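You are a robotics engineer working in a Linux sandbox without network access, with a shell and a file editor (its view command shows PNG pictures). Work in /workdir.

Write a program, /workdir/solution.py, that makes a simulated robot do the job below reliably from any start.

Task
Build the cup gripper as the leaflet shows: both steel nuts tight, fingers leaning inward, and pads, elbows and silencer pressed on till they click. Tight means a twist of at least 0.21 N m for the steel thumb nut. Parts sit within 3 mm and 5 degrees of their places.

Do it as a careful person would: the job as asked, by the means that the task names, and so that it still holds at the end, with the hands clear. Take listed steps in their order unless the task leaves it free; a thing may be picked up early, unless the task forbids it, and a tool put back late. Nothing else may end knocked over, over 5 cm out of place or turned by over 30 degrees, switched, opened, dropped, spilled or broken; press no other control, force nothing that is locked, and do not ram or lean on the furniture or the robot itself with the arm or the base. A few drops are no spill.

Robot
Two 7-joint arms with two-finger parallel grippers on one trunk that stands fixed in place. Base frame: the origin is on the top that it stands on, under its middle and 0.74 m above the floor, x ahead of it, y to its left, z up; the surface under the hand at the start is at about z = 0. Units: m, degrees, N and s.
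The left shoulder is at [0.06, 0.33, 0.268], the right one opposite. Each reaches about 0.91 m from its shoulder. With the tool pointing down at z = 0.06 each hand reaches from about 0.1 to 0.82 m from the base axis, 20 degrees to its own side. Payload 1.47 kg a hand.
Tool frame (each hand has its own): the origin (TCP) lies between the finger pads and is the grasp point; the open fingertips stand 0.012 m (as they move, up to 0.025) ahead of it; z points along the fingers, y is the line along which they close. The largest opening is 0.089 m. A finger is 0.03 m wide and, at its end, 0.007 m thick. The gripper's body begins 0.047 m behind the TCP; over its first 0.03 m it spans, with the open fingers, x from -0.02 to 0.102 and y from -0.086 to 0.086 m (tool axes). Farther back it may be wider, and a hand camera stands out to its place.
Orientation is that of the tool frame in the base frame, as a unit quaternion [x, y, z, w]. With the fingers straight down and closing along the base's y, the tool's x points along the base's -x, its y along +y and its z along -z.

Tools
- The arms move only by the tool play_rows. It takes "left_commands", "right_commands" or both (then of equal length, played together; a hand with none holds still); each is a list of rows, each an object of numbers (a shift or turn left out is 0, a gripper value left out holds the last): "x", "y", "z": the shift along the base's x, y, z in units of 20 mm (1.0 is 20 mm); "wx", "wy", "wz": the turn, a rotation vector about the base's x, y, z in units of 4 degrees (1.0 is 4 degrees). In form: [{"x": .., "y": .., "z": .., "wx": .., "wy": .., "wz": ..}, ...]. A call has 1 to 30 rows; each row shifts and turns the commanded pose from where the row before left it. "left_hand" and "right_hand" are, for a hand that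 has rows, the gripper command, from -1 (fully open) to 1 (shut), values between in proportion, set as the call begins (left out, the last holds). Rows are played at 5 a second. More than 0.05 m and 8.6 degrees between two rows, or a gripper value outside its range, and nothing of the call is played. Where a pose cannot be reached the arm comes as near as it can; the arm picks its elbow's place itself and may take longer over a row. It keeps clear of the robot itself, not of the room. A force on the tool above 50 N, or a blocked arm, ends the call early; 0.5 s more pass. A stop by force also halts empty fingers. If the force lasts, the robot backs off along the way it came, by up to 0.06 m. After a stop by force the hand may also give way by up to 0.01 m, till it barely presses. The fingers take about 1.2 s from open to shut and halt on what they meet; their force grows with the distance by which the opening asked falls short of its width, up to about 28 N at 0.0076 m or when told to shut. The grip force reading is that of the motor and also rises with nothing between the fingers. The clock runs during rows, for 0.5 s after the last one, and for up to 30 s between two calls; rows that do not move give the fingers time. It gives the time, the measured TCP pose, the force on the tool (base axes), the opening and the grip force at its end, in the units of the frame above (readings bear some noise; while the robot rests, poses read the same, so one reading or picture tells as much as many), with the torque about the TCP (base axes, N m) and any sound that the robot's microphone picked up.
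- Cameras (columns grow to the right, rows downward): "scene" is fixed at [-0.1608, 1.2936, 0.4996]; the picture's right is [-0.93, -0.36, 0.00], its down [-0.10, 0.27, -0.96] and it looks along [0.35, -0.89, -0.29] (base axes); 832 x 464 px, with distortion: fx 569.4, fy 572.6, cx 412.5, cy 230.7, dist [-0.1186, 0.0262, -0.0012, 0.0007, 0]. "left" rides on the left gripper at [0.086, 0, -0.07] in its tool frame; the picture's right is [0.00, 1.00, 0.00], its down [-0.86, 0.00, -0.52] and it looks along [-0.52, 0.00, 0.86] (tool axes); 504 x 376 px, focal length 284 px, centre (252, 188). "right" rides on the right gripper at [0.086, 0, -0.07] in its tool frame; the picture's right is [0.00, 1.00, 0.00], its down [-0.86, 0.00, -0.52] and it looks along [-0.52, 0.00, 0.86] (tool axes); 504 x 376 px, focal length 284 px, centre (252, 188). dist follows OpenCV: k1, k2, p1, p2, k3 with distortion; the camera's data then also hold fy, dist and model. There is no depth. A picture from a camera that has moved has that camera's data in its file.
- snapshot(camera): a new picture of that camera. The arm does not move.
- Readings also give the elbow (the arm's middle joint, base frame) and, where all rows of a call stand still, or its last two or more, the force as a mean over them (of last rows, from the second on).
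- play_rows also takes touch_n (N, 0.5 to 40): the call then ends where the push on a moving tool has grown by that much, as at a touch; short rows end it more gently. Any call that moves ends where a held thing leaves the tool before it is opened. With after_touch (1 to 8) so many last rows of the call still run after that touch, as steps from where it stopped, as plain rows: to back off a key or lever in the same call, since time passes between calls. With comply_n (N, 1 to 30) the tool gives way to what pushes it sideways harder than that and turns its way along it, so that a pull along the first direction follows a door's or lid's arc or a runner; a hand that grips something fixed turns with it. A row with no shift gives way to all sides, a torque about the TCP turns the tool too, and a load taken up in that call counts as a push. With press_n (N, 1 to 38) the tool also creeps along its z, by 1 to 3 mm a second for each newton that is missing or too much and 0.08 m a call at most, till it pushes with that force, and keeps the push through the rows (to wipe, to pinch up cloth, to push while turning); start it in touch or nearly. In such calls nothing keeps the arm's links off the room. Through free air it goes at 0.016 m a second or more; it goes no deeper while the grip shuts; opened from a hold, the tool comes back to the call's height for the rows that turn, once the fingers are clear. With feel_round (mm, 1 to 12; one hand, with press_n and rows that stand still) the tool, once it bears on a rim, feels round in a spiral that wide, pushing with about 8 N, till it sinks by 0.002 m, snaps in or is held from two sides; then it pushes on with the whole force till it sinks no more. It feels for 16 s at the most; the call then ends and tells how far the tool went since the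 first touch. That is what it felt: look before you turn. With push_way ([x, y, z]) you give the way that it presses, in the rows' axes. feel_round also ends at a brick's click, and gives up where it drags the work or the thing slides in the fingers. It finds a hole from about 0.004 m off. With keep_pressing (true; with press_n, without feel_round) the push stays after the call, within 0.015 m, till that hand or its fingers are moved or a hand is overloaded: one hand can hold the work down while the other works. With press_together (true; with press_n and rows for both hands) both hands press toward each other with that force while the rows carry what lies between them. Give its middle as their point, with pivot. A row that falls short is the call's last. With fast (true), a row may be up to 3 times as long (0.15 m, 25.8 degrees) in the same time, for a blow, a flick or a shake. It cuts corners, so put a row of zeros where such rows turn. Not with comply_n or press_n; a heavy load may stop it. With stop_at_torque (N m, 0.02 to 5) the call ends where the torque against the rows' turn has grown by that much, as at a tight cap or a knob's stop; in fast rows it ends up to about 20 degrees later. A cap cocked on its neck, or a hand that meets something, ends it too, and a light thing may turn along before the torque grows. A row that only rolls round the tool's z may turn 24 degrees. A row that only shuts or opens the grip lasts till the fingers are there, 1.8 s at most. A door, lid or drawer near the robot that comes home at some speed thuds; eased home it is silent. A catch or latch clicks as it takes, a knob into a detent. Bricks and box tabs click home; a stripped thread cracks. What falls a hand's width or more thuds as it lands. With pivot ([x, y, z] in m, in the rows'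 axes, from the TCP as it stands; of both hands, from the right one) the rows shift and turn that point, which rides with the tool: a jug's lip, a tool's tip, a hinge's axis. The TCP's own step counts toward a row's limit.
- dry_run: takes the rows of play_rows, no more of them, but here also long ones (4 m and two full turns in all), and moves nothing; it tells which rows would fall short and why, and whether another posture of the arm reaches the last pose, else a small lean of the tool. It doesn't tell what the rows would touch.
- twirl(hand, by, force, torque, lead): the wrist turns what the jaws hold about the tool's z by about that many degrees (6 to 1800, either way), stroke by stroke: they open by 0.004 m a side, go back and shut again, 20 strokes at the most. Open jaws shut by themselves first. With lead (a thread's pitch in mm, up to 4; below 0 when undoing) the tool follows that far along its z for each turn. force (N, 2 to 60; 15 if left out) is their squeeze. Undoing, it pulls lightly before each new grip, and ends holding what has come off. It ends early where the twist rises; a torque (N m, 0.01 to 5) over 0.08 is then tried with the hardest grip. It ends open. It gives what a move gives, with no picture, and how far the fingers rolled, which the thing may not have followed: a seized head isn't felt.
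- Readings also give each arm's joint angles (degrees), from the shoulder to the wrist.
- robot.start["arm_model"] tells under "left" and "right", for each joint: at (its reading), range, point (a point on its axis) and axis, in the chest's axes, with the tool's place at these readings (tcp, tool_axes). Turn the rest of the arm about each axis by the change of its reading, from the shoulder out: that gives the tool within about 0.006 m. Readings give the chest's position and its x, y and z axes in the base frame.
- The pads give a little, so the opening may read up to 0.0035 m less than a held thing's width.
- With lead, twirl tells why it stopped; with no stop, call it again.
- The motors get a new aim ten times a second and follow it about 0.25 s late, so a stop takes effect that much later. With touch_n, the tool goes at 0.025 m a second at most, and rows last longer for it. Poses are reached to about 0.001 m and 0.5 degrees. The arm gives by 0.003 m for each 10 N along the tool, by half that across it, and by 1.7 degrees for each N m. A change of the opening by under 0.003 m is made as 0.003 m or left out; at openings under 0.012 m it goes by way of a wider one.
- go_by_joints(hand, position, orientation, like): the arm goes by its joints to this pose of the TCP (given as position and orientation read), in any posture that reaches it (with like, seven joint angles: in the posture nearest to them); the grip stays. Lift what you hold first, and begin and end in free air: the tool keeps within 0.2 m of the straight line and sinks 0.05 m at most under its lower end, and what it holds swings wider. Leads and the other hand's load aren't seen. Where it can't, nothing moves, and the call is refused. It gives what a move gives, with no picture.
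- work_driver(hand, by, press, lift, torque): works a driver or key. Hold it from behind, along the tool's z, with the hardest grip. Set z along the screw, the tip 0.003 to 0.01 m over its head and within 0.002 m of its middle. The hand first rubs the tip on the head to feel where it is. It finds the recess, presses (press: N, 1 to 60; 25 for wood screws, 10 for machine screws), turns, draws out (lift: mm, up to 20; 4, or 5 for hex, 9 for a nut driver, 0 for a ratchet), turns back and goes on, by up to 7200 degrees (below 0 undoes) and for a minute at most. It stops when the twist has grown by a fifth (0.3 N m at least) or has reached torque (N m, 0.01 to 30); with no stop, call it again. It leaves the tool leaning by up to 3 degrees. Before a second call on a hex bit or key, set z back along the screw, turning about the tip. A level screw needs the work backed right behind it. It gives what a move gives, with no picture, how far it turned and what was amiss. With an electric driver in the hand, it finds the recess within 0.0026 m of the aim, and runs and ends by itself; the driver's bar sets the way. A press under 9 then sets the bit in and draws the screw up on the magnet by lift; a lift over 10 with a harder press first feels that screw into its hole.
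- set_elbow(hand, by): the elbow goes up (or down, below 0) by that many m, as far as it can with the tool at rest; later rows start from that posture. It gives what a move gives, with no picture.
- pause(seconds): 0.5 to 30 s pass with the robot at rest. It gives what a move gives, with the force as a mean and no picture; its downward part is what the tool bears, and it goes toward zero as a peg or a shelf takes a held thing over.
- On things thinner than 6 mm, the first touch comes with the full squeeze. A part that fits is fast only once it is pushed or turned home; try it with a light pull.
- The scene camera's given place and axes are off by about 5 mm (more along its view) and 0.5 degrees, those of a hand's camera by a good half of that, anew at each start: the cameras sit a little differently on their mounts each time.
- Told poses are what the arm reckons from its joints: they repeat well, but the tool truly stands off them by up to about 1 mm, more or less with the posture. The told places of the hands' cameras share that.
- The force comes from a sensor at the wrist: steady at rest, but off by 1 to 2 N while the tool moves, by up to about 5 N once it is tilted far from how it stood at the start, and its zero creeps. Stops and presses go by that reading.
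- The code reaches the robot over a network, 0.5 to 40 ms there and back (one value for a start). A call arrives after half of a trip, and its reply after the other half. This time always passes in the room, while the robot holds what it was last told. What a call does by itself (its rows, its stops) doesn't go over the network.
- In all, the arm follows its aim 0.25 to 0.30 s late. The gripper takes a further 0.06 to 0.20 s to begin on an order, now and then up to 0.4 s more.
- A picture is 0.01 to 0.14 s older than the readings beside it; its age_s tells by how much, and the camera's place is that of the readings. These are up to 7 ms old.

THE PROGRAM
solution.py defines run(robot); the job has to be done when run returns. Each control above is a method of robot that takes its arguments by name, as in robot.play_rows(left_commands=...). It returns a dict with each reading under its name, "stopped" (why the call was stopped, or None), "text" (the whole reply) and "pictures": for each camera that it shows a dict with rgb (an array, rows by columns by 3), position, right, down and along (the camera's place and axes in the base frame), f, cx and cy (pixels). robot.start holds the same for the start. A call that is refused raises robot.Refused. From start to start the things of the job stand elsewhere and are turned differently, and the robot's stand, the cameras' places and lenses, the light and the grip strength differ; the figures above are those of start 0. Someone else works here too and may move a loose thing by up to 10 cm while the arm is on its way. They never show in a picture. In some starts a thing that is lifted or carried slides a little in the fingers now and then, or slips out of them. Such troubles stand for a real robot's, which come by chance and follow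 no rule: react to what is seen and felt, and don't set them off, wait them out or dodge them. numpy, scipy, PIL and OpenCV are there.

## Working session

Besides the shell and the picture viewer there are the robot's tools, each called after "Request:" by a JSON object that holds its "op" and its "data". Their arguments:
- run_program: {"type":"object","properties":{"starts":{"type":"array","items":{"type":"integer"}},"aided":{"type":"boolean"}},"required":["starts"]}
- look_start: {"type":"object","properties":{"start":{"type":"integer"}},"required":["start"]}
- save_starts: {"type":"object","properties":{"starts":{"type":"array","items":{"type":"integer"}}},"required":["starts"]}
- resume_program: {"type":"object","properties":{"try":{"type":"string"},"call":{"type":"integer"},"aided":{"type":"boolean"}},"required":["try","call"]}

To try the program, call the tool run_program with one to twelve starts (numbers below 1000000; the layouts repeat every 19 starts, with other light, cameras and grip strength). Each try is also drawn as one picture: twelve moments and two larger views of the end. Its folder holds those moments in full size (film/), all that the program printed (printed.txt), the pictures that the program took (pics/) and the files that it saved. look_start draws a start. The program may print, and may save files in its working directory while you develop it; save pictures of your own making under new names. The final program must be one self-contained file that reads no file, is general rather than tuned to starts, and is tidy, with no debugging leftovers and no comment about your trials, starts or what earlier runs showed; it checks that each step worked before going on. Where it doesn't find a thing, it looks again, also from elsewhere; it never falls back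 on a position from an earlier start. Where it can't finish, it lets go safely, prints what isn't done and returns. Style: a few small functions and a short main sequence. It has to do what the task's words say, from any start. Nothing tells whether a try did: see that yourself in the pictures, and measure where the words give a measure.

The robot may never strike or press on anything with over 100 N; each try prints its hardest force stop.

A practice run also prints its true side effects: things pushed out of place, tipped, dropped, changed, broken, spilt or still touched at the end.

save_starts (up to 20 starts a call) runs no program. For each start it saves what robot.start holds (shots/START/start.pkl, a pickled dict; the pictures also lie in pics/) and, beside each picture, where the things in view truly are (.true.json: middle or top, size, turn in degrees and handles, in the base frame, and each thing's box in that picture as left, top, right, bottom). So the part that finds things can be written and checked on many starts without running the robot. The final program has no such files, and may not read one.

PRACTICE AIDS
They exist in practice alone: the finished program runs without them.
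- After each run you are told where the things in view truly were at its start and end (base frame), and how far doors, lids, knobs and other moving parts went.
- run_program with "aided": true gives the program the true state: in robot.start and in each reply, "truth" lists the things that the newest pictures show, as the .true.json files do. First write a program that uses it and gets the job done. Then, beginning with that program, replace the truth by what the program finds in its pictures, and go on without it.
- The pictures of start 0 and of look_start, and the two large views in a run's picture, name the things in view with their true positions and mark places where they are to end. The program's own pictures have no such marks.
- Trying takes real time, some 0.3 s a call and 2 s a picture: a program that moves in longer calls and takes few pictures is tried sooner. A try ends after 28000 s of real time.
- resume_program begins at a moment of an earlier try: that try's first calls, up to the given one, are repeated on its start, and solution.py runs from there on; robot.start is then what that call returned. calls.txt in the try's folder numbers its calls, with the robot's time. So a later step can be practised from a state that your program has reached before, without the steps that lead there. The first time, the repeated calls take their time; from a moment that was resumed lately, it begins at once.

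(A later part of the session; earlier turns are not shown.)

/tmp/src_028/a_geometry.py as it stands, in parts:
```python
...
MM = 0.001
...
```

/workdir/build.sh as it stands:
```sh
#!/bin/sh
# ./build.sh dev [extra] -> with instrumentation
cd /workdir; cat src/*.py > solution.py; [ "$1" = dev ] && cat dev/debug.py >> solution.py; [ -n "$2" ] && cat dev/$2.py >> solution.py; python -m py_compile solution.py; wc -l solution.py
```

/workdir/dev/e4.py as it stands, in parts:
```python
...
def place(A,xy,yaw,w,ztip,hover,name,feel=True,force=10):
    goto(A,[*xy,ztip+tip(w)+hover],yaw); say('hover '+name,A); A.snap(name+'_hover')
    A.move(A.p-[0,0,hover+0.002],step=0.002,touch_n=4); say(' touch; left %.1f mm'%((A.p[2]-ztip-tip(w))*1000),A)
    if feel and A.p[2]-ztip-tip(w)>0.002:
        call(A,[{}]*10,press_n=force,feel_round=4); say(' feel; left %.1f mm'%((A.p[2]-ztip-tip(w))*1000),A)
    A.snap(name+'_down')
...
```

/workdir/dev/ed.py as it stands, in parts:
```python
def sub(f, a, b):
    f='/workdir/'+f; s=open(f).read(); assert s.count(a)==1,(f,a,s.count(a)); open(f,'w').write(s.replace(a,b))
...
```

```bash
cd /workdir && cat src/d_motion.py src/e_bench.py
```

```text
# ---------------------------------------------------------------- moving

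ROW_KEYS = ('x', 'y', 'z', 'wx', 'wy', 'wz')
FULL_GAP = 89
HOME_JOINTS = [-5, -29, -34, 121, -16, 85, 16]
HAND_MARKS = np.array([(0, 0, -0.06), (0.05, 0, -0.08), (0, 0, -0.2), (0, 0, -0.3)])


def rows_along(poses, step, turn):
    """Rows of at most step m and turn degrees that lead through the poses."""
    rows = []
    for a, b in itertools.pairwise(poses):
        shift, rotation = b[:3, 3] - a[:3, 3], turn_between(a, b)
        count = int(max(np.linalg.norm(shift) / step, np.linalg.norm(rotation) / turn)) + 1
        rows += [dict(zip(ROW_KEYS, (np.r_[shift / 0.02, rotation / 4] / count).tolist()))] * count
    return rows


class Arm:
    """One arm. Its ways are laid out in polar coordinates round its base: radius, azimuth, height,
    the wrist's twist (0 with the camera outward) and the tool's lean about the radius and across it."""

    def __init__(self, robot, side):
        self.robot, self.side, self.reply = robot, side, robot.start
        self.inward = -1 if side == 'left' else 1
        self.base = np.array([0.06, -0.33 * self.inward, 0])
        self.home = self.unpolar((0.36, -50 * self.inward, 0.34, 0, 0, 0))
        picture = robot.start['pictures'][side]
        axes = Rotation.from_matrix(np.c_[picture['right'], picture['down'], picture['along']])
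        self.mount = inv(self.pose) @ frame(picture['position'], axes.as_rotvec(degrees=True))
        self.load = self.held = self.origin = None     # the thing in the fingers, its pose among them, where it lay
        self.clicked, self.goal = False, self.home
        self.shunned = []                              # the goals that have brought it trouble

    @property
    def pose(self):
        turn = Rotation.from_quat(self.reply[self.side + '_orientation'])
        return frame(self.reply[self.side + '_position'], turn.as_rotvec(degrees=True))

    @property
    def opening(self):
        return self.reply[self.side + '_opening']

    @property
    def force(self):
        return np.array(self.reply[self.side + '_wrist_force'])

    @property
    def askew(self):
        """Whether the elbow has drifted sideways, as it does bit by bit in straight moves."""
        _, pitch, roll, *_ = self.reply[self.side + '_joint angles']
        return pitch < -40 or abs(roll) > 42

    def wrist(self, pose):
        """Points on the wrist in the tool frame; that of a leaning hand hangs below the tool's axis, toward the base."""
        leans = pose[2, 2] > -0.97
        return WRIST + 0.076 * leans * unit(apply(inv(pose), self.base) * (1, 1, 0))

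    def polar(self, pose):
        offset, pointing = pose[:3, 3] - self.base, pose[:3, 2]
        lean = unit(np.cross(-Z, pointing)) * np.degrees(np.arccos(np.clip(-pointing[2], -1, 1)))
        twist = wrap(heading(-(frame(turn=-lean) @ pose)[:3, 0]) - heading(offset) + 180)
        return np.array([np.hypot(*offset[:2]), heading(offset), offset[2], twist, *apply(spin(-heading(offset)), lean)[:2]])

    def unpolar(self, polar):
        radius, azimuth, z, twist, *lean = polar
        return frame(self.base, azimuth * Z) @ frame((radius, 0, z), (*lean, 0)) @ spin(twist - 180) @ DOWN

    def sweep(self, stations):
        """Poses some 2 cm apart along a way through the stations."""
        poses = stations[:1]
        for a, b in itertools.pairwise(map(self.polar, stations)):
            count = int(abs((b - a) / (0.02, 3, 0.04, 8, 8, 8)).max()) + 1
            poses += [self.unpolar(a + (b - a) * k / count) for k in range(1, count + 1)]
        return poses

    def strain(self, pose):
        """How near the pose is to the ends of the arm's range, or to the robot itself; infinite beyond them."""
        radius, _, _, twist, _, inward_lean = self.polar(pose)
        reach = np.linalg.norm((apply(pose, -0.28 * Z) - self.base)[:2])     # of the wrist
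        shares = np.array([(reach - 0.44) / 0.262, twist / 172])
        if abs(shares).max() >= 1:
            return np.inf
        columns = np.array([self.base, self.base * (1, -1, 1), (0, 0, 0)])   # its own base, the other's and the mast
        own, other, mast = np.linalg.norm((apply(pose, HAND_MARKS)[:, None] - columns)[..., :2], axis=2).min(0)
        cramped = max(90 * (0.18 - min(own, mast)), 250 * (0.21 - other), 400 * (0.212 - reach))
        straight = -inward_lean - 100 * max(radius - 0.2, 0.1)     # a hand in line with the forearm swings the elbow out
        return 2 * (shares ** 6).sum() + max(0, cramped, straight)

    def reaches(self, poses):
        """Whether the arm can follow the poses."""
        marks = [poses[round(i)] for i in np.linspace(0, len(poses) - 1, min(len(poses), 30))]
        try:
            reply = self.robot.dry_run(**{self.side + '_commands': rows_along([self.pose, *marks], 1, 180)})
        except self.robot.Refused:
            return False
        return 'fall short' not in reply['text']

    def play(self, poses, step=0.04, still=1, **options):
        """Moves through the poses; returns why it stopped early, or None."""
        rows = rows_along([self.pose, *poses], step, 8) + [{}] * still
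        for first in range(0, len(rows), 30):
            self.reply = self.robot.play_rows(**{self.side + '_commands': rows[first:first + 30]}, **options)
            self.clicked |= bool(re.search('heard:.*(snap|click)', self.reply['text']))
            if 'out of reach' in self.reply['text']:
                return f'the {self.side} arm fell short of its aim'
            if self.reply['stopped']:
                return self.reply['stopped']

    def go(self, *poses):
        """Moves through the poses in free air."""
        if stopped := self.play(poses):
            raise Trouble(stopped)

    def go_home_by_joints(self):
        """Goes home into a fresh posture, with the elbow up."""
        if self.pose[2, 3] < 0.3:
            self.play([shifted(self.pose, (0.3 - self.pose[2, 3]) * Z)])
        turn = Rotation.from_matrix(self.home[:3, :3]).as_quat()
        with suppress(self.robot.Refused):
            self.reply = self.robot.go_by_joints(hand=self.side, position=self.home[:3, 3].tolist(),
                                                 orientation=turn.tolist(), like=HOME_JOINTS)

    def sink(self, point, goal, heights, touch=4):
        """Lowers a point of the tool frame to these heights over the goal, each time taking out what it has
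        strayed; True if it ends on a touch. It does not turn, as the wrist has play."""
        for height in heights:
            shift = goal + height * Z - apply(self.pose, point)
            if stopped := self.play([shifted(self.pose, shift)], step=0.004, touch_n=touch):
                if 'force' not in stopped:
                    raise Trouble(stopped)
                return True
        return False

    def set_gap(self, gap):
        """Brings the fingers gap mm apart; 0 grips."""
        self.play([], still=1 if gap == 0 else 2, **{self.side + '_hand': float(np.clip(1 - 2 * gap / 88.8, -1, 1))})
        for _ in range(4):
            before = self.opening
            self.play([])
            if abs(self.opening - before) < 0.4 * MM:
                break

    def look(self):
        return View(self, self.robot.snapshot(camera=self.side)['pictures'][self.side])


class Ground:
    """The heights that a hand has to stay above, widened by three margins, and the wall that it has to stay before."""

    def __init__(self, things, clutter, fringe, wall):
        sure = np.maximum(heights(things), clutter)
        self.tops, self.wall = np.maximum(sure, fringe), wall
        self.layers = [cv2.dilate(tops, disc(cells)) for tops, cells in ((self.tops, 7), (self.tops, 4), (sure, 2))]

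    def dip(self, tool, cloud, layer=0):
        """How deep points of the tool frame lie in the ground; those far from the fingertips count lower."""
        points = apply(tool, cloud)
        return (self.layers[layer][cell_of(points)] - points[:, 2] + 0.05 * np.maximum(-cloud[:, 2], 0)).max()

    def overreach(self, tool, cloud):
        return max(0, apply(tool, cloud)[:, 0].max() - self.wall)

    def crowding(self, arm, tool, gap):
        """0 where the hand has ample room, more where it has little, infinite where it would touch."""
        cloud = np.r_[hand_shape(gap).cloud, arm.wrist(tool)]
        if self.overreach(tool, cloud):
            return np.inf
        return next((cost for layer, cost in enumerate((0, 1, 3)) if self.dip(tool, cloud, layer) < -0.3 * MM), np.inf)

    def route(self, arm, start, goal, cloud):
        """Poses from start to goal that pass between the robot and the wall, and 2.5 cm over all that is on the way."""
        porches = [shifted(pose, max(0, 0.26 - pose[0, 3]) * X) for pose in (start, goal)]
        near = np.linalg.norm(start[:3, 3] - goal[:3, 3]) < 0.06 and np.linalg.norm(turn_between(start, goal)) < 30
        poses = arm.sweep([start, goal] if near else [start, *porches, goal])
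        clouds = [np.r_[cloud, arm.wrist(pose)] for pose in poses]
        poses = [shifted(pose, -self.overreach(pose, points) * X) for pose, points in zip(poses, clouds)]
        levels = maximum_filter1d([pose[2, 3] + self.dip(pose, points) + 0.025 for pose, points in zip(poses, clouds)], 5)
        levels = np.maximum(levels, [pose[2, 3] for pose in poses])
        levels = np.minimum(np.maximum.accumulate(levels), np.maximum.accumulate(levels[::-1])[::-1])
        return [shifted(pose, (level - pose[2, 3]) * Z) for pose, level in zip(poses, levels)] + [goal]


# ---------------------------------------------------------------- keeping track of the bench

LOOKOUTS = [(0.40, -50, 0), (0.40, -18, 0), (0.40, 14, 0), (0.42, 44, 0), (0.42, 72, 0),
            (0.36, 70, 140), (0.34, 38, 140), (0.34, 5, 140), (0.34, -30, 140)]     # radius, azimuth, twist
LOOKALIKES = [PISTON], [PAD], [ELBOW], [JAW, NUT, SILENCER, FINGER]
MOUNT_PLAY = (0.3, 0.3, 0.3, 0.4, 0.4, 0.4)
IN_SEAT = (1, 1, 0.7, 0.2, 0.2, 1)
NEAR_SEAT = (2, 2, 2, 0.3, 0.3, 5)


def levelled(pose, z=0.0):
    return frame((*pose[:2, 3], z), heading(pose[:3, 0]) * Z)


def cloud_of(gap, part=None, held=None):
    """Points on the hand and on what it holds, in the tool frame."""
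    hand = hand_shape(gap).cloud
    return hand if part is None else np.r_[hand, apply(held, part.kind.shape.cloud)]


def fringe(things):
    """Heights to allow for to both sides of the job's parts, where others' things may stand unseen."""
    sides = [thing.middle[1] for thing in things if thing.kind is not LEAFLET]
    return np.float32(0.1) * ((CELLS[..., 1] < min(sides) - 0.065) | (CELLS[..., 1] > max(sides) + 0.065))


class Bench:
    """The two arms, and what is known of the things before them."""

    def __init__(self, robot):
        self.robot, self.arms = robot, [Arm(robot, 'left'), Arm(robot, 'right')]
        self.stand, self.things = Thing(STAND, np.eye(4)), []
        self.built = []        # the housing and the parts that sit on it, in order
        self.clutter = self.fringe = np.zeros(CELLS.shape[:2], 'float32')
        self.surveys, self.wall = 0, np.inf

    def loose(self, kind):
        return [part for part in of_kind(self.things, kind) if part not in self.built]

    def ground(self, without=None, stand=False):
        things = [thing for thing in self.things + [self.stand] * stand if thing is not without]
        return Ground(things, self.clutter, self.fringe, self.wall)

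    def travel(self, arm, goal):
        cloud, arm.goal = cloud_of(round(arm.opening / MM), arm.load, arm.held), goal
        arm.go(*self.ground(arm.load).route(arm, arm.pose, goal, cloud))

    def park(self, arm):
        if arm.askew or not close(arm.pose, arm.home):
            with suppress(Trouble):
                self.travel(arm, arm.home)
            arm.go_home_by_joints()

    def look_round(self, arm):
        """Pictures from above all round the arm; each survey takes them from other places."""
        offset, views = (0, -14, -7)[self.surveys % 3], []
        arm.set_gap(FULL_GAP)
        for radius, azimuth, twist in LOOKOUTS:
            lookout = arm.unpolar((radius + offset / 400, (azimuth + offset) * arm.inward, 0.31, twist * arm.inward, 0, 0))
            arm.go(*arm.sweep([arm.pose, lookout @ spin(15, Y)]))
            views.append(arm.look())
        arm.go(*arm.sweep([arm.pose, arm.home]))
        return views

    def survey(self):
        """Looks over the whole bench, and finds the things that are not where they were known."""
        for arm in self.arms:
            self.park(arm)
        rounds = [self.look_round(arm) for arm in self.arms]
        if not self.surveys:
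            for views in rounds:
                aim_at_fingers(views)
        plan, known = Plan(rounds[0] + rounds[1]), [self.stand]
        self.surveys += 1
        if self.built:
            self.track_housing(best_views(plan.views, self.built[0].middle), 0.12)
        for thing in self.things:
            if thing in self.built or thing.kind is LEAFLET or self.confirm(thing, best_views(plan.views, thing.middle)):
                known.append(thing)
        for kinds in [HOUSING], [COVER]:
            discover(kinds, plan, known, False)
        if self.surveys == 1:
            refine({**dict.fromkeys(known[1:], ON_BENCH), **dict.fromkeys(self.arms, MOUNT_PLAY)}, plan.views)
            known += discover_leaflets(plan.views)
        for kinds in LOOKALIKES:
            discover(kinds, plan, known, self.surveys > 1)
        self.things, self.built = known[1:], self.built or of_kind(known, HOUSING)
        self.clutter, self.wall = plan.clutter(known), discover_wall(plan.views, known)
        if self.surveys == 1 and self.built:
            self.fringe = fringe(self.things)

    def confirm(self, part, views):
        """Corrects a loose part's pose by the views; False if they do not show it there."""
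        if not views:
            return False
        refine({part: ON_BENCH}, views, others=self.things)
        rival = search(part.kind, part.kind.downs + part.kind.tumbles, part.middle, part.kind.shape.radius, views)
        if support(rival, views) > support(part, views) * (1 if close(rival.pose, part.pose) else 1.15):
            part.pose, part.score = rival.pose, rival.score
        return credit(part, views, shade=1) > 0.17

    def put_housing(self, pose):
        """Gives the housing a new pose; what sits on it goes along."""
        motion = pose @ inv(self.built[0].pose)
        for part in self.built:
            part.pose = motion @ part.pose

    def fit_housing(self, start, guide, views):
        """Moves the housing from start till the guide, itself or a part on it, fits the views; returns the score."""
        self.put_housing(start)
        before = guide.pose
        refine({guide: ON_BENCH}, views, (5, 4, 3, 2, 2, 1.5), self.things)
        motion, guide.pose = guide.pose @ inv(before), before
        self.put_housing(motion @ start)
        return guide.score

    def track_housing(self, views, span=0.012):
        """Corrects the housing's pose by the views. Where it fits poorly it may have been shifted by up to span,
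        or the cover hides most of it."""
        known, fits = levelled(self.built[0].pose), []
        if self.fit_housing(known, self.built[0], views) > 0.4:
            return
        starts, guides = (known, self.seek_housing(known, views, span)), self.built[:1] + of_kind(self.built, COVER)
        for start, guide in itertools.product(starts, guides):
            if self.fit_housing(start, guide, views) > 0.25:
                fits.append((sum(support(part, views, self.things) for part in self.built), self.built[0].pose))
        self.put_housing(max(fits, key=lambda fit: fit[0])[1] if fits else known)
        if not fits:
            raise Trouble('the housing is not where it was')

    def seek_housing(self, known, views, span):
        """The pose within span at which the housing and what sits on it fit the views best."""
        step, tries = max(span / 24, 1.5 * MM), []
        shifts = lattice(span, span, 0, step=step)
        for yaw in np.arange(-span, span, step) * 500:
            self.put_housing(known @ spin(yaw))
            matches = sum(view.match(part, shifts, step, self.things) for part in self.built for view in views)
            tries.append((matches.max(), shifted(known @ spin(yaw), shifts[matches.argmax()])))
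        return max(tries, key=lambda fit: fit[0])[1]

    def track_load(self, arm, view):
        """Corrects the pose of the part in the fingers: it may have slid down, and an elbow may have turned."""
        part, slides, tries = arm.load, np.outer(np.arange(-12, 4, 0.5) * MM, Z), []
        play = 16 if part.kind is ELBOW else 0.1
        for yaw in np.arange(-play, play, 2):
            part.pose = arm.pose @ arm.held @ spin(yaw)
            matches = view.match(part, slides, MM, self.things) - abs(slides[:, 2]) / 2
            tries.append((matches.max(), shifted(part.pose, slides[matches.argmax()])))
        part.pose = max(tries, key=lambda fit: fit[0])[1]
        refine({part: (0.1, 0.1, 1, 0.1, 0.1, play)}, [view], (3, 2, 1.5, 1.5), self.things)
        arm.held = inv(arm.pose) @ part.pose
```

```bash
cd /workdir && cat src/f_plan.py src/g_job.py
```

```text
# ---------------------------------------------------------------- choosing how to carry a part

EASY = 7                   # a direct move that costs less is taken without looking for a better way


@dataclass(eq=False)
class Hold:
    """A way to take a part."""
    tool: np.ndarray       # the tool's pose in the part's frame as the fingers shut
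    held: np.ndarray       # the part's pose in the tool frame once they have
    width: float
    pitch: float           # the tool's lean about the line of closing; above 0 the camera is raised
    skew: float            # how far the fingers stand askew to the part
    cost: float

    @property
    def gap(self):
        return round(self.width + 14 + abs(self.skew) / 2)


@dataclass(eq=False)
class Move:
    arm: Arm
    hold: Hold
    target: np.ndarray     # where the part is to go
    cost: float


def upright(pose):
    return pose[2, 2] > 0.95


def tool_at(point, across, pitch, grip):
    """The tool's pose with a point between its pads, as deep as the bench and the part allow."""
    sin, cos = np.sin(np.radians(pitch)), np.cos(np.radians(pitch))
    share = min(grip.depth, point[2] / MM - 1.5) / (15 * abs(sin) + grip.depth * cos)
    on_pad = (np.sign(-pitch) * 15 * (1 - share) * MM, 0, fingertip(grip.width * MM) - grip.depth * share * MM)
    return frame(point, (across - 90) * Z) @ DOWN @ spin(pitch, Y) @ frame(-np.array(on_pad))


def fouls(kind, held, width):
    """Whether a finger would meet the part anywhere but on the faces that it grips."""
    tips = np.array([(x, y, 0) for x in range(-15, 16, 5) for y in both(width / 2 + 1.5)]) * MM + fingertip(width * MM) * Z
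    return kind.shape.entry(apply(inv(held), tips), apply(inv(held), tips - 0.04 * Z)).min() < 1


def holds(kind, pose, grips, pitches, skews):
    """The ways to take a part with fingers that close along a level line."""
    twins = kind.alike(pose)
    turns = [(0, 0)] if len(twins) > 2 else list(itertools.product((0, 180), skews))
    for twin, (rank, grip) in itertools.product(twins, enumerate(grips)):
        across, point = twin[:3, :3] @ grip.across, apply(twin, np.array(grip.point) * MM)
        if abs(across[2]) < 0.22 and point[2] > 0.005:
            for pitch, (flip, skew) in itertools.product(pitches, turns):
                square, tool = (tool_at(point, heading(across) + flip + turn, pitch, grip) for turn in (0, skew))
                if not fouls(kind, inv(square) @ twin, grip.width):
                    cost = rank + abs(pitch) / 40 + abs(skew) / 6 + (skew / 26) ** 6
                    yield Hold(inv(pose) @ tool, inv(square) @ twin, grip.width, pitch, skew, cost)


class Planner:
    """Finds the next move that brings a part to its slot, if need be by way of a free spot on the bench."""

    def __init__(self, bench, part, slot):
        self.bench, self.part, self.slot = bench, part, slot
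        self.ground, self.efforts, self.takeable = bench.ground(part, stand=True), {}, {}

    def effort(self, arm, tool, gap):
        key = arm, (tool.round(3) + 0.0).tobytes(), gap
        if key not in self.efforts:
            strain = arm.strain(tool) + sum(3 + 3 * close(pose, tool) for pose in arm.shunned if apart(pose, tool) < 0.03)
            self.efforts[key] = strain + self.ground.crowding(arm, tool, gap) if strain < np.inf else strain
        return self.efforts[key]

    def picks(self, pose, pitches, skews=(0,), grips=None):
        kind = self.part.kind
        for hold, arm in itertools.product(holds(kind, pose, grips or kind.grips, pitches, skews), self.bench.arms):
            cost = hold.cost + self.effort(arm, pose @ hold.tool, hold.gap)
            if cost < np.inf:
                yield Move(arm, hold, pose, cost)

    def moves(self, picks, targets):
        """The ways to go on from the picks to the targets, which come with their costs; the best first."""
        found = []
        for pick, (target, cost) in itertools.product(picks, targets):
            tool = target @ inv(pick.hold.held)
            cost += pick.cost + self.effort(pick.arm, tool, round(pick.hold.width + 12))
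            if cost < np.inf:
                found.append(Move(pick.arm, pick.hold, target, cost))
        return sorted(found, key=lambda move: move.cost)

    def direct(self, pose):
        """The moves from this pose to the slot; only a kind's best grip is true enough for that."""
        picks = self.picks(pose, (0,), grips=self.part.kind.grips[:1]) if upright(pose) else []
        return self.moves(picks, [(twin, 0) for twin in self.part.kind.alike(self.slot)])

    @cached_property
    def spots(self):
        """Some places near the part that have room all round, with their costs."""
        room = cv2.distanceTransform((self.ground.tops == 0).astype('uint8'), cv2.DIST_L2, 5) * CELL
        worth = np.minimum(room, 0.1) - 0.08 * np.linalg.norm(CELLS - self.part.middle, axis=2)
        reach = np.min([np.linalg.norm(CELLS - arm.base, axis=2) for arm in self.bench.arms], axis=0)
        worth[(room < self.part.kind.shape.radius + 0.015) | (abs(reach - 0.38) > 0.14) | (CELLS[..., 0] < 0.14)] = -1
        found = []
        while len(found) < 6 and worth.max() > -1:
            best = np.unravel_index(worth.argmax(), worth.shape)
            found.append((CELLS[best], 2 - 20 * worth[best]))
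            worth[np.linalg.norm(CELLS - CELLS[best], axis=2) < 0.11] = -1
        return found

    def rests(self, down):
        """Poses on the free spots, each with what it would cost to go on: to the slot, or from lying to standing."""
        found = []
        for (spot, cost), yaw in itertools.product(self.spots, range(0, 360, 30)):
            pose = frame(spot, yaw * Z) @ self.part.kind.rest(down)
            onward = self.direct(pose) if upright(pose) else self.moves(self.picks(pose, (55, -35)), self.rightings(down))
            if onward:
                found.append((pose, cost + onward[0].cost))
        return found

    @cached_property
    def stands(self):
        return self.rests(-Z)

    def rightings(self, down):
        """The stands; for a part that lies head down also those that a quarter turn reaches, to settle from."""
        down, rest = unit(np.array(down, float)), self.part.kind.rest
        if not 0.1 < down[2] < 0.95:
            return self.stands
        lean = inv(rest(-Z)) @ rest(down[2] * down - Z)
        return self.stands + [(pose @ lean, cost + 3) for pose, cost in self.stands]

    def staged(self):
        """The moves that stand the part on a free spot, or lay it there so that it can be stood up next."""
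        pose, down, stops = self.part.pose, -self.part.pose[2, :3], self.part.stops
        targets = [(target, cost + 3) for target, cost in self.rightings(down)]
        if not upright(pose):
            targets += [(target, cost + 7 + 6 * len(stops)) for target, cost in self.rests(-X if down[2] > 0.95 else down)
                        if not any(close(target, stop) for stop in stops)]
        return self.moves(self.picks(pose, (0, 20, -20, 35, -35, 55), (0, 12, -12, 24, -24, 36, -36)), targets)

    def works(self, move):
        """Whether the robot itself finds the move within reach."""
        arm, hold = move.arm, move.hold
        if self.takeable.get((arm, hold), 3) == 0:
            return False
        self.bench.park(next(other for other in self.bench.arms if other is not arm))
        ground, pick, place = self.bench.ground(self.part), self.part.pose @ hold.tool, move.target @ inv(hold.held)
        there = ground.route(arm, arm.pose, above(pick), cloud_of(hold.gap)) + [pick] * 3
        back = ground.route(arm, above(pick), arm.home, cloud_of(hold.gap))
        if (arm, hold) not in self.takeable and not arm.reaches(there + back):
            self.takeable[arm, hold] = 0
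            return False
        self.takeable[arm, hold] = self.takeable.get((arm, hold), 3) - 1
        onward = ground.route(arm, above(pick), above(place), cloud_of(hold.gap, self.part, hold.held))
        return arm.reaches(there + onward + [place] * 3)


def above(pose, height=0.045):
    return shifted(pose, height * Z)


def choose_move(bench, parts, slot):
    """The part to take next, the move, and whether it ends in the slot; a stop on the way has to be worth it."""
    for arm in bench.arms:
        if arm.askew:
            bench.park(arm)
    planners = [Planner(bench, part, slot) for part in parts]
    options = [(planner, move, True) for planner in planners for move in planner.direct(planner.part.pose)]
    for dearest in EASY, np.inf:
        if dearest > EASY:
            options += [(planner, move, False) for planner in planners for move in planner.staged()]
        for planner, move, final in sorted(options, key=lambda option: option[1].cost):
            if move.cost < dearest and planner.works(move):
                return planner.part, move, final
    raise Trouble(f'no arm can carry the {parts[0].kind.name}')


# ---------------------------------------------------------------- handling

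def pick_up(bench, part, move):
    """Takes the part after a close look; False if it does not lie as the move was planned for."""
    arm, hold, planned = move.arm, move.hold, part.pose
    arm.set_gap(hold.gap)
    bench.travel(arm, above(part.pose @ hold.tool))
    if not bench.confirm(part, [arm.look()]):
        bench.things.remove(part)
        raise Trouble(f'the {part.kind.name} is not where it was')
    part.pose = min(part.kind.alike(part.pose), key=lambda twin: np.linalg.norm(turn_between(planned, twin)))
    if np.linalg.norm(part.pose[:3, 3] - planned[:3, 3]) > 0.005 or np.linalg.norm(turn_between(planned, part.pose)) > 9:
        return False
    tool = part.pose @ hold.tool
    arm.go(above(tool, 0.035))
    if arm.sink(np.zeros(3), tool[:3, 3], (0.02, 0.008, 0), touch=5) and arm.pose[2, 3] > tool[2, 3] + 0.002:
        raise Trouble(f'the fingers met something on the way down to the {part.kind.name}')
    arm.set_gap(0)
    if not -5 < arm.opening / MM - hold.width < 3 + abs(hold.skew) / 2:
        raise Trouble(f'the fingers missed the {part.kind.name}')
    arm.load, arm.held, arm.origin = part, hold.held, tool @ hold.held
    if not hold.skew:
        arm.held = shifted(hold.held, (inv(arm.pose) @ tool)[:3, 3] * (1, 0, 1))
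    arm.go(above(arm.pose))
    return True


def let_go(arm):
    """Opens the fingers a little, and lifts them off the part."""
    arm.set_gap(min(arm.opening / MM + 12, FULL_GAP))
    arm.load = None
    arm.go(above(arm.pose))


def set_down(bench, arm, target):
    part = arm.load
    bench.travel(arm, above(target @ inv(arm.held)))
    for heights, touch in ((0.02, 0.008), 4), (np.arange(0.006, -0.005, -0.002), 2):
        if arm.sink(arm.held[:3, 3], target[:3, 3], heights, touch):
            break
    part.pose, part.stops = levelled(target) if target[2, 2] > 0.6 else target, (*part.stops, target)
    let_go(arm)


# ---------------------------------------------------------------- the job

@dataclass
class Step:
    name: str
    kind: Kind
    place: tuple           # in mm, in the housing's frame
    yaw: float = 0
    parent: int = 0        # what it sits on: 0 is the housing, 1 the part of the first step, and so on

    def ideal(self, bench):
        return bench.built[0].pose @ frame(np.array(self.place) * MM, self.yaw * Z)

    def slot(self, bench):
        """Where the part goes on; its parent may stand a little off its own place."""
        if not self.parent:
            return self.ideal(bench)
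        return bench.built[self.parent].pose @ inv(STEPS[self.parent - 1].ideal(bench)) @ self.ideal(bench)


STEPS = [
    Step('piston', PISTON, (0, 0, 6)),
    Step('right jaw', JAW, (0, -44, 24), 90),
    Step('left jaw', JAW, (0, 44, 24), -90),
    Step('cover', COVER, (0, 0, 36)),
    Step('right nut', NUT, (0, -100, 48)),
    Step('left nut', NUT, (0, 100, 48)),
    Step('silencer', SILENCER, (-50.3, 0, 16)),
    Step('right elbow', ELBOW, (-50.3, -48.2, 16), 180),
    Step('left elbow', ELBOW, (-50.3, 48.2, 16), 180),
    Step('right finger', FINGER, (0, -44, 54), 90, parent=2),
    Step('left finger', FINGER, (0, 44, 54), -90, parent=3),
    Step('right pad', PAD, (0, -33.8, 112), parent=10),
    Step('left pad', PAD, (0, 33.8, 112), parent=11),
]
PUSH_FITS = SILENCER, ELBOW, PAD
THREAD_PITCH = 1.25        # mm
NUT_TORQUE = 0.28          # N m; 0.21 counts as tight


def standoff(bench, arm, step):
    """How far the part in the fingers is above its seat."""
    return (arm.pose @ arm.held)[2, 3] - step.slot(bench)[2, 3]


def aim(bench, arm, step):
    """The step's slot, from a look at it and at the part in the fingers."""
    view = arm.look()
    bench.track_load(arm, view)
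    bench.track_housing([view])
    if step.parent:
        refine({bench.built[step.parent]: IN_SEAT}, [view], others=bench.things)
    return step.slot(bench)


def is_on(bench, arm, step):
    """Whether the part in the fingers has gone into its slot; it may have slid, so the picture has the last word."""
    allowed = 0.011 if step.kind is NUT else 0.0035
    if standoff(bench, arm, step) > allowed:
        bench.track_load(arm, arm.look())
    return standoff(bench, arm, step) < allowed


def coax(bench, arm, step):
    """Pushes gently while the part makes headway, and feels round once it bears on a rim; True if it went on."""
    stalls = 0
    while not is_on(bench, arm, step):
        if stalls == 2:
            return False
        height = arm.pose[2, 3]
        arm.play([], still=5, press_n=9, **(dict(feel_round=3) if stalls else {}))
        stalls = stalls + 1 if height - arm.pose[2, 3] < 0.0015 else 0
    return True


def engage(bench, arm, step, target):
    """Brings the part in the fingers down into its slot."""
    turn, arm.clicked = inv(step.slot(bench)) @ target, False
    rim = bench.ground(arm.load).dip(target, arm.load.kind.shape.cloud, 2)
    for _ in range(3):
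        bench.travel(arm, above(target @ inv(arm.held), rim + 0.025))
        target = aim(bench, arm, step) @ turn
        arm.go(above(target @ inv(arm.held), rim + 0.02))
        arm.sink(arm.held[:3, 3], target[:3, 3], (rim + 0.012, rim + 0.006, rim + 0.002, -0.003))
        if coax(bench, arm, step):
            arm.load.pose = step.ideal(bench) @ turn
            return
        arm.go(above(arm.pose, rim + 0.02))
    raise Trouble(f'the {step.name} does not go on')


def screw_tight(bench, arm, step):
    """Turns the nut down till the twist rises at its seat; one that binds sooner is backed off and run on again."""
    for _ in range(8):
        arm.reply = arm.robot.twirl(hand=arm.side, by=900, force=15, torque=NUT_TORQUE, lead=THREAD_PITCH)
        if 'torque asked' in str(arm.reply['stopped']):
            if standoff(bench, arm, step) < 0.004:
                return True
            arm.reply = arm.robot.twirl(hand=arm.side, by=-360, force=25, lead=-THREAD_PITCH)
    return False


def press(arm, forces):
    """Pushes down harder and harder till a click is heard, and gives way to what pushes the hand sideways."""
    for force in forces:
        if not arm.clicked:
            arm.play([shifted(arm.pose, arm.force * (1, 1, 0) * 0.15 * MM)], still=3, press_n=force)
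    return arm.clicked


def click_home(arm):
    """Presses the part home; as it slides in the fingers under a hard push, the last of it is done from above."""
    if not press(arm, (9, 12, 15, 17, 19)):
        top = apply(arm.pose @ arm.held, arm.load.kind.shape.corners[:, 2].max() * Z)
        let_go(arm)
        arm.set_gap(0)
        arm.sink(fingertip(0) * Z, top, (0.012, 0.005, -0.005))
        press(arm, (12, 17, 22, 27, 33))
        arm.go(above(arm.pose, 0.03))
        arm.set_gap(35)
    return arm.clicked


def fasten(bench, arm, step):
    """Makes the engaged part fast; False if it did not tighten or click."""
    if step.kind is NUT:
        return screw_tight(bench, arm, step)
    return step.kind not in PUSH_FITS or click_home(arm)


def release(bench, arm, step):
    """Lets go of a part that is on; the jaws tend to creep inward, so they are drawn back first."""
    if arm.load and (step.kind is JAW or step.parent):
        point, aside = arm.held[:3, 3], bench.built[0].pose[:3, 1] * np.sign(step.place[1]) * 0.6 * MM
        arm.sink(point, np.r_[step.ideal(bench)[:2, 3], apply(arm.pose, point)[2]] + aside, (0.0003, 0.0003))
    if arm.load:
        let_go(arm)


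def sits_well(bench, arm, step):
    """Looks, if need be from two places, whether the part last put on is in its slot."""
    part = bench.built[-1]
    seat = inv(step.ideal(bench)) @ part.pose
    for retreat in (0, 0.04):
        lookout = above(step.ideal(bench) @ seat @ inv(arm.held) @ frame(-retreat * X), 0.045 + retreat)
        if not close(arm.pose, lookout) or retreat:
            bench.travel(arm, lookout)
        view = arm.look()
        bench.track_housing([view])
        part.pose = ideal = step.ideal(bench) @ seat
        refine({part: NEAR_SEAT}, [view], others=bench.things)
        if part.score > 0.15 and np.linalg.norm((part.pose - ideal)[:3, 3]) < 0.004:
            return True
    return False


def clear_hands(bench):
    """Empties the hands and parks them; a loose part still held goes back to where it lay."""
    for arm in bench.arms:
        arm.play([], still=5)
        if arm.load and arm.load not in bench.built:
            if arm.opening > 0.005:
                set_down(bench, arm, arm.origin)
            else:
                bench.things.remove(arm.load)
                arm.load = None
        if arm.load or arm.reply[arm.side + '_grip_force'] > 5:
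            let_go(arm)
        bench.park(arm)


def fetch(bench, step):
    """Gets a part for the step into a hand that can put it on; returns that move."""
    for _ in range(10):
        if not bench.built or len(of_kind(bench.things, step.kind)) < step.kind.count:
            bench.survey()
            continue
        part, move, final = choose_move(bench, bench.loose(step.kind), step.slot(bench))
        if pick_up(bench, part, move):
            if final:
                return move
            set_down(bench, move.arm, move.target)
    return None


def install(bench, step):
    """Does one step, and takes it up again after a trouble; False if it cannot be done."""
    placed = fast = False
    for attempt in range(10):
        try:
            if attempt:
                clear_hands(bench)
                bench.survey()
            if not placed:
                move = fetch(bench, step)
                if not move:
                    return False
                engage(bench, move.arm, step, move.target)
                bench.built.append(move.arm.load)
                placed = True
                fast = fasten(bench, move.arm, step)
                release(bench, move.arm, step)
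            return fast and sits_well(bench, move.arm, step)
        except (Trouble, bench.robot.Refused) as trouble:
            print(f'{step.name}: {trouble}')
            for arm in bench.arms:
                arm.shunned.append(arm.goal)
    return False


def run(robot):
    bench, todo = Bench(robot), list(STEPS)
    while todo and install(bench, todo[0]):
        todo.pop(0)
    with suppress(Trouble, robot.Refused):
        clear_hands(bench)
    print('Not done: ' + ', '.join(step.name for step in todo) if todo else 'The gripper is built.')
```

```bash
cd /workdir && export OMP_NUM_THREADS=1 OPENBLAS_NUM_THREADS=1 && cat dev/plan19.sh && ./build.sh && time sh dev/plan19.sh 2>&1 | tail -40
```

```text
#!/bin/bash
cd /workdir; export OMP_NUM_THREADS=1 OPENBLAS_NUM_THREADS=1
(python dev/t16.py 22 0 2 20 23 24 25 26 27 > /tmp/a.txt 2>&1 &  python dev/t16.py 28 29 30 31 32 33 34 35 36 37 > /tmp/b.txt 2>&1; wait); cat /tmp/a.txt /tmp/b.txt | grep -v FINAL | awk '/^start/ {printf "\n%s:", $2; next} /!!/ {printf " FAIL %s;", $0; next} {s=$0; sub(/\[[^]]*\] \[[^]]*\] [0-9]+s$/,"",s); gsub(/ +/," ",s); sub(/stage \[[^]]*\]/,"",s); sub(/right |left /,"",s); sub(/True/,"U",s); sub(/False/,"L",s); sub(/ w.* c/,"",s); sub(/ [lr] /,"",s); printf "%s;", s}' | sed 's/  */ /g'
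1521 solution.py

22: jaw U5.6 ; nut U9.0 ; silencer U10.1 ; elbow U9.1 ; elbow L15.9 ; elbow U8.8 ;
0: silencer L12.9 ; silencer U8.0 ; elbow L15.3 ; elbow U8.8 ; elbow L19.9 ; elbow U8.8 ; finger U5.2 ; pad U5.5 ;
2: nut U4.3 ; nut U5.8 ; silencer U13.4 ; elbow U16.0 ; elbow L14.9 ; elbow U9.6 ;
20: piston U4.5 ; jaw U6.5 ; silencer U10.2 ; elbow L15.9 ; elbow U8.7 ; elbow L18.4 ; elbow U8.6 ; pad U10.0 ;
23: jaw U4.3 ; jaw U5.5 ; silencer U10.7 ; elbow L14.3 ; elbow U8.9 ; elbow L22.1 ; elbow U9.0 ; pad U6.2 ;
24: nut U4.1 ; silencer U10.5 ; elbow L14.7 ; elbow U8.4 ; elbow L15.3 ; elbow U8.6 ;
25: piston U3.9 ; silencer U13.1 ; elbow L14.5 ; elbow U8.7 ; elbow L19.6 ; elbow U9.3 ;
26: jaw U6.6 ; silencer L17.6 ; silencer U7.0 ; elbow U8.8 ; elbow L13.9 ; elbow U8.6 ; pad U4.8 ;
27: jaw U6.1 ; silencer L12.7 ; silencer U7.4 ; elbow L14.2 ; elbow U8.8 ; elbow L15.0 ; elbow U9.7 ;
28: nut U4.3 ; silencer U10.1 ; elbow L14.3 ; elbow U8.6 ; elbow L18.1 ; elbow U8.6 ; finger U5.4 ; pad U5.0 ;
29: silencer L33.3 ; silencer U7.4 ; elbow L15.0 ; elbow U8.9 ; elbow L18.3 ; elbow U8.8 ; finger U4.4 ; finger U8.2 ;
30: jaw U7.1 ; jaw U9.6 ; silencer U7.4 ; elbow U12.3 ; elbow L14.7 ; elbow U8.6 ; finger U6.5 ;
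31: silencer U7.8 ; elbow U12.0 ; elbow L14.0 ; elbow U8.7 ; finger U4.3 ;
32: jaw U5.2 ; jaw U8.1 ; silencer U7.2 ; elbow U10.1 ; elbow L29.0 ; elbow U9.1 ; finger U17.4 ;
33: silencer L13.9 ; silencer U7.1 ; elbow U9.5 ; elbow L13.9 ; elbow U8.5 ;
34: nut U4.1 ; silencer L11.3 ; silencer U7.2 ; elbow U9.9 ; elbow U13.8 ;
35: piston U5.0 ; jaw U7.2 ; jaw U7.5 ; nut U4.1 ; nut U4.2 ; silencer L25.3 ; silencer U7.1 ; elbow L14.8 ; elbow U9.0 ; elbow L15.5 ; elbow U9.0 ;
36: jaw U5.6 ; silencer L12.3 ; silencer U7.4 ; elbow L14.9 ; elbow U8.7 ; elbow L23.0 ; elbow U9.6 ; pad U12.1 ;
37: jaw U5.1 ; silencer L11.5 ; silencer U7.2 ; elbow L15.0 ; elbow U8.5 ; elbow L19.9 ; elbow U9.1 ;
real	3m48.634s
user	7m4.893s
sys	0m3.509s
```

```bash
cd /workdir && cat dev/debug.py; ls runs | tail -30; ls runs/028_start64 | head -20
```

```text
# ---- development instrumentation (never part of the final program)
import pickle as _pk, time as _time, traceback as _tb
_LOG = open('log.txt', 'w', buffering=1); _ST = dict(n=0, robot=None, bench=None, pending=None, t=0, dry=0, truth=None)
np.set_printoptions(precision=1, suppress=True, linewidth=200)
def _log(*a): print(f"[{_ST['t']:6.1f} c{_ST.get('calls',0)}]", *a, file=_LOG)
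def _draw(v, things):
    k = 2; a = cv2.resize(v.rgb[:, :, ::-1], None, fx=k, fy=k, interpolation=cv2.INTER_CUBIC); a = (255 * a.clip(0, 1) ** 0.7).astype('uint8')
    for t in things:
        if t.kind in (LEAFLET, STAND): continue
        for p in v.outline(t, things)[1]:
            if abs(p).max() < 2000: cv2.circle(a, tuple(int(q) for q in ((p + 0.5) * k - 0.5) * 16), 10, (0, 0, 255), -1, cv2.LINE_AA, 4)
    return a
def _flush():
    if _ST['pending']:
        n, v, raw = _ST['pending']; _ST['pending'] = None; b = _ST['bench']
        if v.tool[2, 3] < 0.29: cv2.imwrite(f'v{n:03d}.jpg', _draw(v, b.things), [1, 88])
        raw.update(things=[(t.kind.name, t.pose, t.score) for t in b.things], built=[b.things.index(t) for t in b.built if t in b.things], mount=v.arm.mount, held_after=v.arm.held)
        _pk.dump(raw, open(f'v{n:03d}.pkl', 'wb'))
class _Spy:
    def __init__(s, r): s._r = r; s.start = r.start; s.Refused = r.Refused
    def __getattr__(s, name):
        def call(**kw):
            if name != 'dry_run': _flush()
            else: _ST['dry'] += 1
            rep = getattr(s._r, name)(**kw); _ST['t'] = rep.get('time_s', _ST['t']); _ST['calls'] = _ST.get('calls', 0) + 1
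            if name == 'snapshot': _ST['pic'] = rep['pictures'][kw['camera']]; _ST['truth'] = rep.get('truth')
            for sd in 'left', 'right':
                if sd + '_elbow' in rep and name != 'dry_run' and (sd + '_commands' in kw or kw.get('hand') == sd):
                    if rep[sd + '_elbow'][2] < 0.42 and rep[sd + '_joint angles'][1] < -30 and rep['time_s'] > _ST.get('el', 0) + 5: _ST['el'] = rep['time_s']; _log('    ELBOW', name, sd, rep[sd + '_elbow'], rep[sd + '_joint angles'])
            opts = {k: v for k, v in kw.items() if not k.endswith(('commands', '_hand'))}
            extra = [l for l in rep['text'].split('\n') if not l.startswith(('time_s', 'left_', 'right_', 'chest', 'head pan', 'left joints', 'right joints', 'truth', 'hardest press', 'stops so far'))]
            if name not in ('dry_run', 'snapshot', 'go_by_joints') and (set(opts) - {'touch_n'} or rep['stopped'] or extra):
                side = kw.get('hand') or ('left' if 'left_commands' in kw else 'right')
                _log('   ', name, opts if name != 'twirl' else '', 'pos', np.array(rep[side + '_position']) * 1000, 'F', rep[side + '_wrist_force'], *(['M', rep[side + '_moment']] if name == 'twirl' else []), 'open', rep[side + '_opening'], '|', ' / '.join(extra)[:420])
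            return rep
        return call
_look = Arm.look
def _look2(arm):
    v = _look(arm); _ST['n'] += 1
    _ST['pending'] = (_ST['n'], v, dict(side=arm.side, pic=_ST['pic'], tool=v.tool, opening=arm.opening, truth=_ST['truth'], held=arm.held if arm.load else None, load=arm.load and arm.load.kind.name))
    return v
Arm.look = _look2
def _wrap(owner, name, before=None, after=None):
    get, put = (owner.get, owner.__setitem__) if isinstance(owner, dict) else (lambda n: getattr(owner, n), lambda n, f: setattr(owner, n, f))
    f = get(name)
    if f is None: return
    def g(*a, **k):
        memo = before(*a, **k) if before else None
        try: out = f(*a, **k)
        except Trouble as e: _log('TROUBLE in', name, e); raise
        after and after(memo, out, *a, **k); return out
    put(name, g)
def _d(a, b): return f'{(b[:3,3]-a[:3,3])*1000} {turn_between(a,b)}'
G = globals()
_wrap(Bench, '__init__', after=lambda m, o, b, r: _ST.update(bench=b))
_wrap(Bench, 'survey', after=lambda m, o, b: _log('survey', f'wall {b.wall:.3f}', ' '.join(f'{t.kind.name[:4]}({t.middle[0]*1000:.0f},{t.middle[1]*1000:.0f} {t.score:.2f})' for t in b.things if t not in b.built[1:])))
_wrap(Bench, 'confirm', lambda b, p, v, **k: p.pose, lambda m, o, b, p, v, **k: len(v) <= 2 and _log(f"  v{_ST['n']} confirm", p.kind.name, o, f'{p.score:.2f}', _d(m, p.pose)))
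_wrap(Bench, 'track_housing', lambda b, *a: b.built[0].pose, lambda m, o, b, *a: _log(f"  v{_ST['n']} housing {b.built[0].score:.2f}", _d(m, b.built[0].pose), f'z {b.built[0].pose[2,3]*1000:.1f}'))
_wrap(G, 'is_on', after=lambda m, o, b, a, s: _log('  is_on', o, (a.pose @ a.held - s.slot(b))[:3, 3] * 1000))
_wrap(G, 'let_go', lambda a: a.load and _log('  release', (a.pose @ a.held - a.load.pose)[:3, 3] * 1000, np.array(a.reply[a.side + '_joint angles']).round().astype(int), 'elbow'))
_wrap(Bench, 'seek_housing', after=lambda *a: _log('  SEEK housing'))
_wrap(Bench, 'track_load', lambda b, a, v: a.held, lambda m, o, b, a, v: _log(f"  v{_ST['n']} load {a.load.score:.2f}", _d(m, a.held)))
_wrap(G, 'choose_move', lambda *a: (_time.process_time(), _ST['dry']), lambda m, o, *a: _log('move', o[0].kind.name, o[0].middle * 1000, o[1].arm.side, 'FINAL' if o[2] else f'stage {o[1].target[:3,3]*1000} up={upright(o[1].target)}', f'w{o[1].hold.width} pitch {o[1].hold.pitch} skew {o[1].hold.skew} cost {o[1].cost:.1f}', 'pick', o[1].arm.polar(o[0].pose @ o[1].hold.tool) * [1000, 1, 1000, 1, 1, 1], 'place', o[1].arm.polar(o[1].target @ inv(o[1].hold.held)) * [1000, 1, 1000, 1, 1, 1], f"{_time.process_time()-m[0]:.0f}s {_ST['dry']-m[1]} dry"))
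_wrap(G, 'pick_up', after=lambda m, o, b, p, mv: _log('  picked', o, f'opening {mv.arm.opening*1000:.1f}', np.array(mv.arm.reply[mv.arm.side + '_joint angles']).round().astype(int), 'elbow'))
_wrap(G, 'aim', after=lambda m, o, b, a, s: _log('  seat', o[:3, 3] * 1000, f'parent {b.built[s.parent].score:.2f}'))
_wrap(G, 'install', lambda b, s: _log('=====', s.name), lambda m, o, b, s: _log('  done', o, s.name, *([f'{b.built[-1].score:.2f}', (b.built[-1].pose - s.ideal(b))[:3, 3] * 1000, f'yaw {(turn_between(s.ideal(b), b.built[-1].pose)[2] + 90) % 180 - 90:.1f}' if s.kind.sweep else ''] if b.built else [])))
for _n in ('engage', 'set_down', 'clear_hands'): _wrap(G, _n)
_run = run
def run(robot):
    try: _run(_Spy(robot))
    except Exception: _log(_tb.format_exc()); print(_tb.format_exc()[-150:])
    _flush()
025_start40
025_start41
025_start42
025_start43
025_start44
025_start45
026_start46
026_start47
026_start48
026_start49
026_start50
026_start51
026_start52
026_start53
027_start54
027_start55
027_start56
027_start58
027_start59
027_start60
027_start61
027_start62
028_start110
028_start64
028_start77
028_start78
028_start92
028_start94
028_start96
028_start98
calls.txt
film
film.png
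log.txt
pics
printed.txt
solution.py
v001.pkl
v002.pkl
v003.pkl
v004.pkl
v005.pkl
v006.pkl
v007.pkl
v008.pkl
v009.pkl
v010.pkl
v011.pkl
v012.pkl
v013.pkl
```

```bash
cd /workdir && cat runs/028_start64/printed.txt | head -30; grep -E "done|release" runs/028_start64/log.txt | cut -c1-150
```

```text
left nut: stopped in row 23 (right hand): the held thing left the tool; the commanded pose is now the measured one
silencer: stopped in row 28 (left hand): the held thing left the tool; the commanded pose is now the measured one
right finger: stopped in row 11 (right hand): the held thing left the tool; the commanded pose is now the measured one
left finger: stopped in row 6 (right hand): the held thing left the tool; the commanded pose is now the measured one
The gripper is built.
[ 158.2 c77]   release [0.9 0.5 0.6] [ 26  -8  16 157   4  31  -7] elbow
[ 162.3 c81]   done True piston 0.33 [ 0.2 -0.2  0.4] 
[ 211.1 c107]   release [ 0.  -0.3  0.1] [ 25  36  43 108 -32  49  -6] elbow
[ 214.4 c111]   done True right jaw 0.58 [ 0.  -1.2  0.6] yaw -0.1
[ 261.2 c135]   release [ 0.2 -0.1  0.4] [ 51  27  12 112   6  58  28] elbow
[ 291.1 c160]   release [0.5 0.9 0.6] [ 43  -3   3 152   0  31 -44] elbow
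[ 294.4 c164]   done True left jaw 0.54 [-0.1  1.6  1.5] yaw 0.3
[ 323.0 c186]   release [-0.1  0.   1. ] [ 38  -7   3 158   1  30 -49] elbow
[ 326.7 c190]   done True cover 0.67 [-0.5  0.5  0.9] yaw 0.0
[ 522.2 c217]   release [ 0.9 -0.5 -2.4] [ 20 -25   7 168   4  36 -14] elbow
[ 528.1 c222]   done True right nut 0.43 [-0.6 -0.1 -2. ] 
[ 708.9 c309]   release [ 0.8 -0.3  1. ] [ 18  30  25 117 -42  73 -21] elbow
[ 916.2 c339]   release [ 0.8 -0.2 -0.2] [ 30   5  25 138  -6  36  37] elbow
[ 922.1 c344]   done True left nut 0.52 [ 0.9 -0.7  0.4] 
[1110.7 c435]   release [ 1.   0.  -0.3] [ 32 -14  18 165   8  28  42] elbow
[1114.7 c439]   done True silencer 0.61 [ 0.6 -0.  -0.2] 
[1164.6 c464]   release [ 0.2 -0.   0.1] [ 27  20  -5 129   3  31  30] elbow
[1220.2 c492]   release [1.1 0.3 1.2] [ 38  30  25 118 -67  52 -49] elbow
[1270.6 c523]   release [ 0.6 -0.   0. ] [ 77  26  -9 115   6  39  65] elbow
[1274.3 c527]   done True right elbow 0.59 [ 0.   0.1 -0.4] yaw -0.1
[1306.0 c547]   release [-0.2  0.3  0. ] [  73   -3  -25  162   -4   22 -118] elbow
[1344.4 c571]   release [-0.5  0.   0.4] [ 98  38 -61 126  40  79 -11] elbow
[1394.8 c601]   release [ 0.6 -0.2  0.7] [ 43  -5  11 158   2  27  53] elbow
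[1398.6 c605]   done True left elbow 0.56 [-0.1 -0.2 -0.6] yaw -0.1
[1575.6 c693]   release [-0.5 -1.2  0.6] [ 37  23  29 109 -15  51 -16] elbow
[1579.0 c697]   done True right finger 0.42 [-0.4 -1.9  2. ] yaw 0.2
[1756.9 c788]   release [ 0.   1.1 -0.2] [ 54  10   5 124  -1  46 151] elbow
[1760.3 c792]   done True left finger 0.40 [-0.3  2.9  1.8] yaw 1.0
[1795.5 c818]   release [ 0.1 -1.6  0.4] [ 36  20  30 108 -12  54  -4] elbow
[1799.1 c822]   done True right pad 0.34 [ 0.4 -1.5  1.1] 
[1841.2 c846]   release [-0.3  0.3  0.4] [ 25  20   7 125 -15  54 -18] elbow
[1893.4 c879]   release [0.5 0.3 0.4] [ 65   8  -6 122   1  50 135] elbow
[1897.2 c883]   done True left pad 0.16 [ 0.4  0.3 -0.3] 
```

```bash
cd /workdir && for r in runs/02[678]_start*; do echo -n "$r: "; grep -E "done True (right|left) (jaw|finger|pad)" $r/log.txt | sed -E 's/.*done True (r|l)[a-z]+ (.)[a-z]+ [0-9.]+ \[ *([-0-9.]+) +([-0-9.]+) +([-0-9.]+) *\].*/\1\2 \4/' | tr '\n' ';'; echo; done
```

```text
runs/026_start46: rj -0.9;lj 1.1;rf -1.6;lf 1.5;rp -0.5;lp -0.;
runs/026_start47: rj -0.6;lj 1.8;rf -0.9;lf 1.3;rp 0.5;lp -0.8;
runs/026_start48: rj -1.8;lj 2.3;rf 1.1;lf 2.;rp -1.4;lp 1.;
runs/026_start49: rj -0.3;lj 1.8;rf -1.8;lf 0.1;rp -0.1;lp 0.1;
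runs/026_start50: rj -1.5;lj 0.1;rf 0.5;lf 0.9;rp -0.;lp 0.9;
runs/026_start51: rj -0.5;lj 1.9;rf 1.3;lf 0.4;rp 0.1;lp -0.3;
runs/026_start52: rj -1.4;lj -0.1;rf -1.9;lf 0.8;rp -1.3;lp 1.1;
runs/026_start53: rj -2.1;lj 1.;rf 0.6;lf 0.7;rp 0.8;lp 0.6;
runs/027_start54: rj -1.;lj 1.6;rf -0.2;lf -0.9;rp 0.2;lp 0.3;
runs/027_start55: rj 0.1;lj 0.4;rf 0.4;lf -0.2;rp -0.5;lp 1.4;
runs/027_start56: rj 0.1;lj 1.1;rf -0.6;lf 0.1;rp 0.2;lp 0.1;
runs/027_start58: rj -0.9;lj 1.1;rf 0.6;lf 1.6;rp -1.;lp 1.6;
runs/027_start59: rj -0.3;lj 0.3;rf 0.6;lf 1.1;rp -0.7;lp -0.1;
runs/027_start60: rj -1.8;lj 1.4;rf -1.9;lf 1.2;rp -1.;lp -0.8;
runs/027_start61: rj 0.5;lj 1.5;rf 0.7;lf 0.9;rp -1.4;lp 2.;
runs/027_start62: rj -0.3;lj -0.3;rf 0.1;lf 1.4;rp -1.3;lp 1.1;
runs/028_start110: rj -1.3;lj -0.7;rf 0.3;lf 1.6;rp 0.1;lp 1.1;
runs/028_start64: rj -1.2;lj 1.6;rf -1.9;lf 2.9;rp -1.5;lp 0.3;
runs/028_start77: rj -1.;lj 1.5;rf 0.8;lf 1.7;rp 0.1;lp -1.;
runs/028_start78: rj -1.5;lj 2.6;rf 0.2;lf 0.;rp -1.3;lp 1.2;
runs/028_start92: rj -0.9;lj 1.2;rf 0.;lf -0.1;rp -0.2;lp 0.8;
runs/028_start94: rj -0.3;lj 1.6;rf -1.8;lf 2.;rp -0.1;lp 0.2;
runs/028_start96: rj -0.4;lj 0.9;rf 0.4;lf 1.4;rp -1.2;lp 1.2;
runs/028_start98: rj -1.7;lj 1.6;rf 0.3;lf -0.6;rp -0.5;lp 0.4;
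```

```bash
cd /workdir && python - <<'E'
exec(open('/workdir/dev/ed.py').read())
sub('src/g_job.py',"np.sign(step.place[1]) * 0.6 * MM","np.sign(step.place[1]) * 0.2 * MM")
E
./build.sh dev && rm -rf /tmp/src_029 && cp -r src /tmp/src_029
```

```text
1595 solution.py
```

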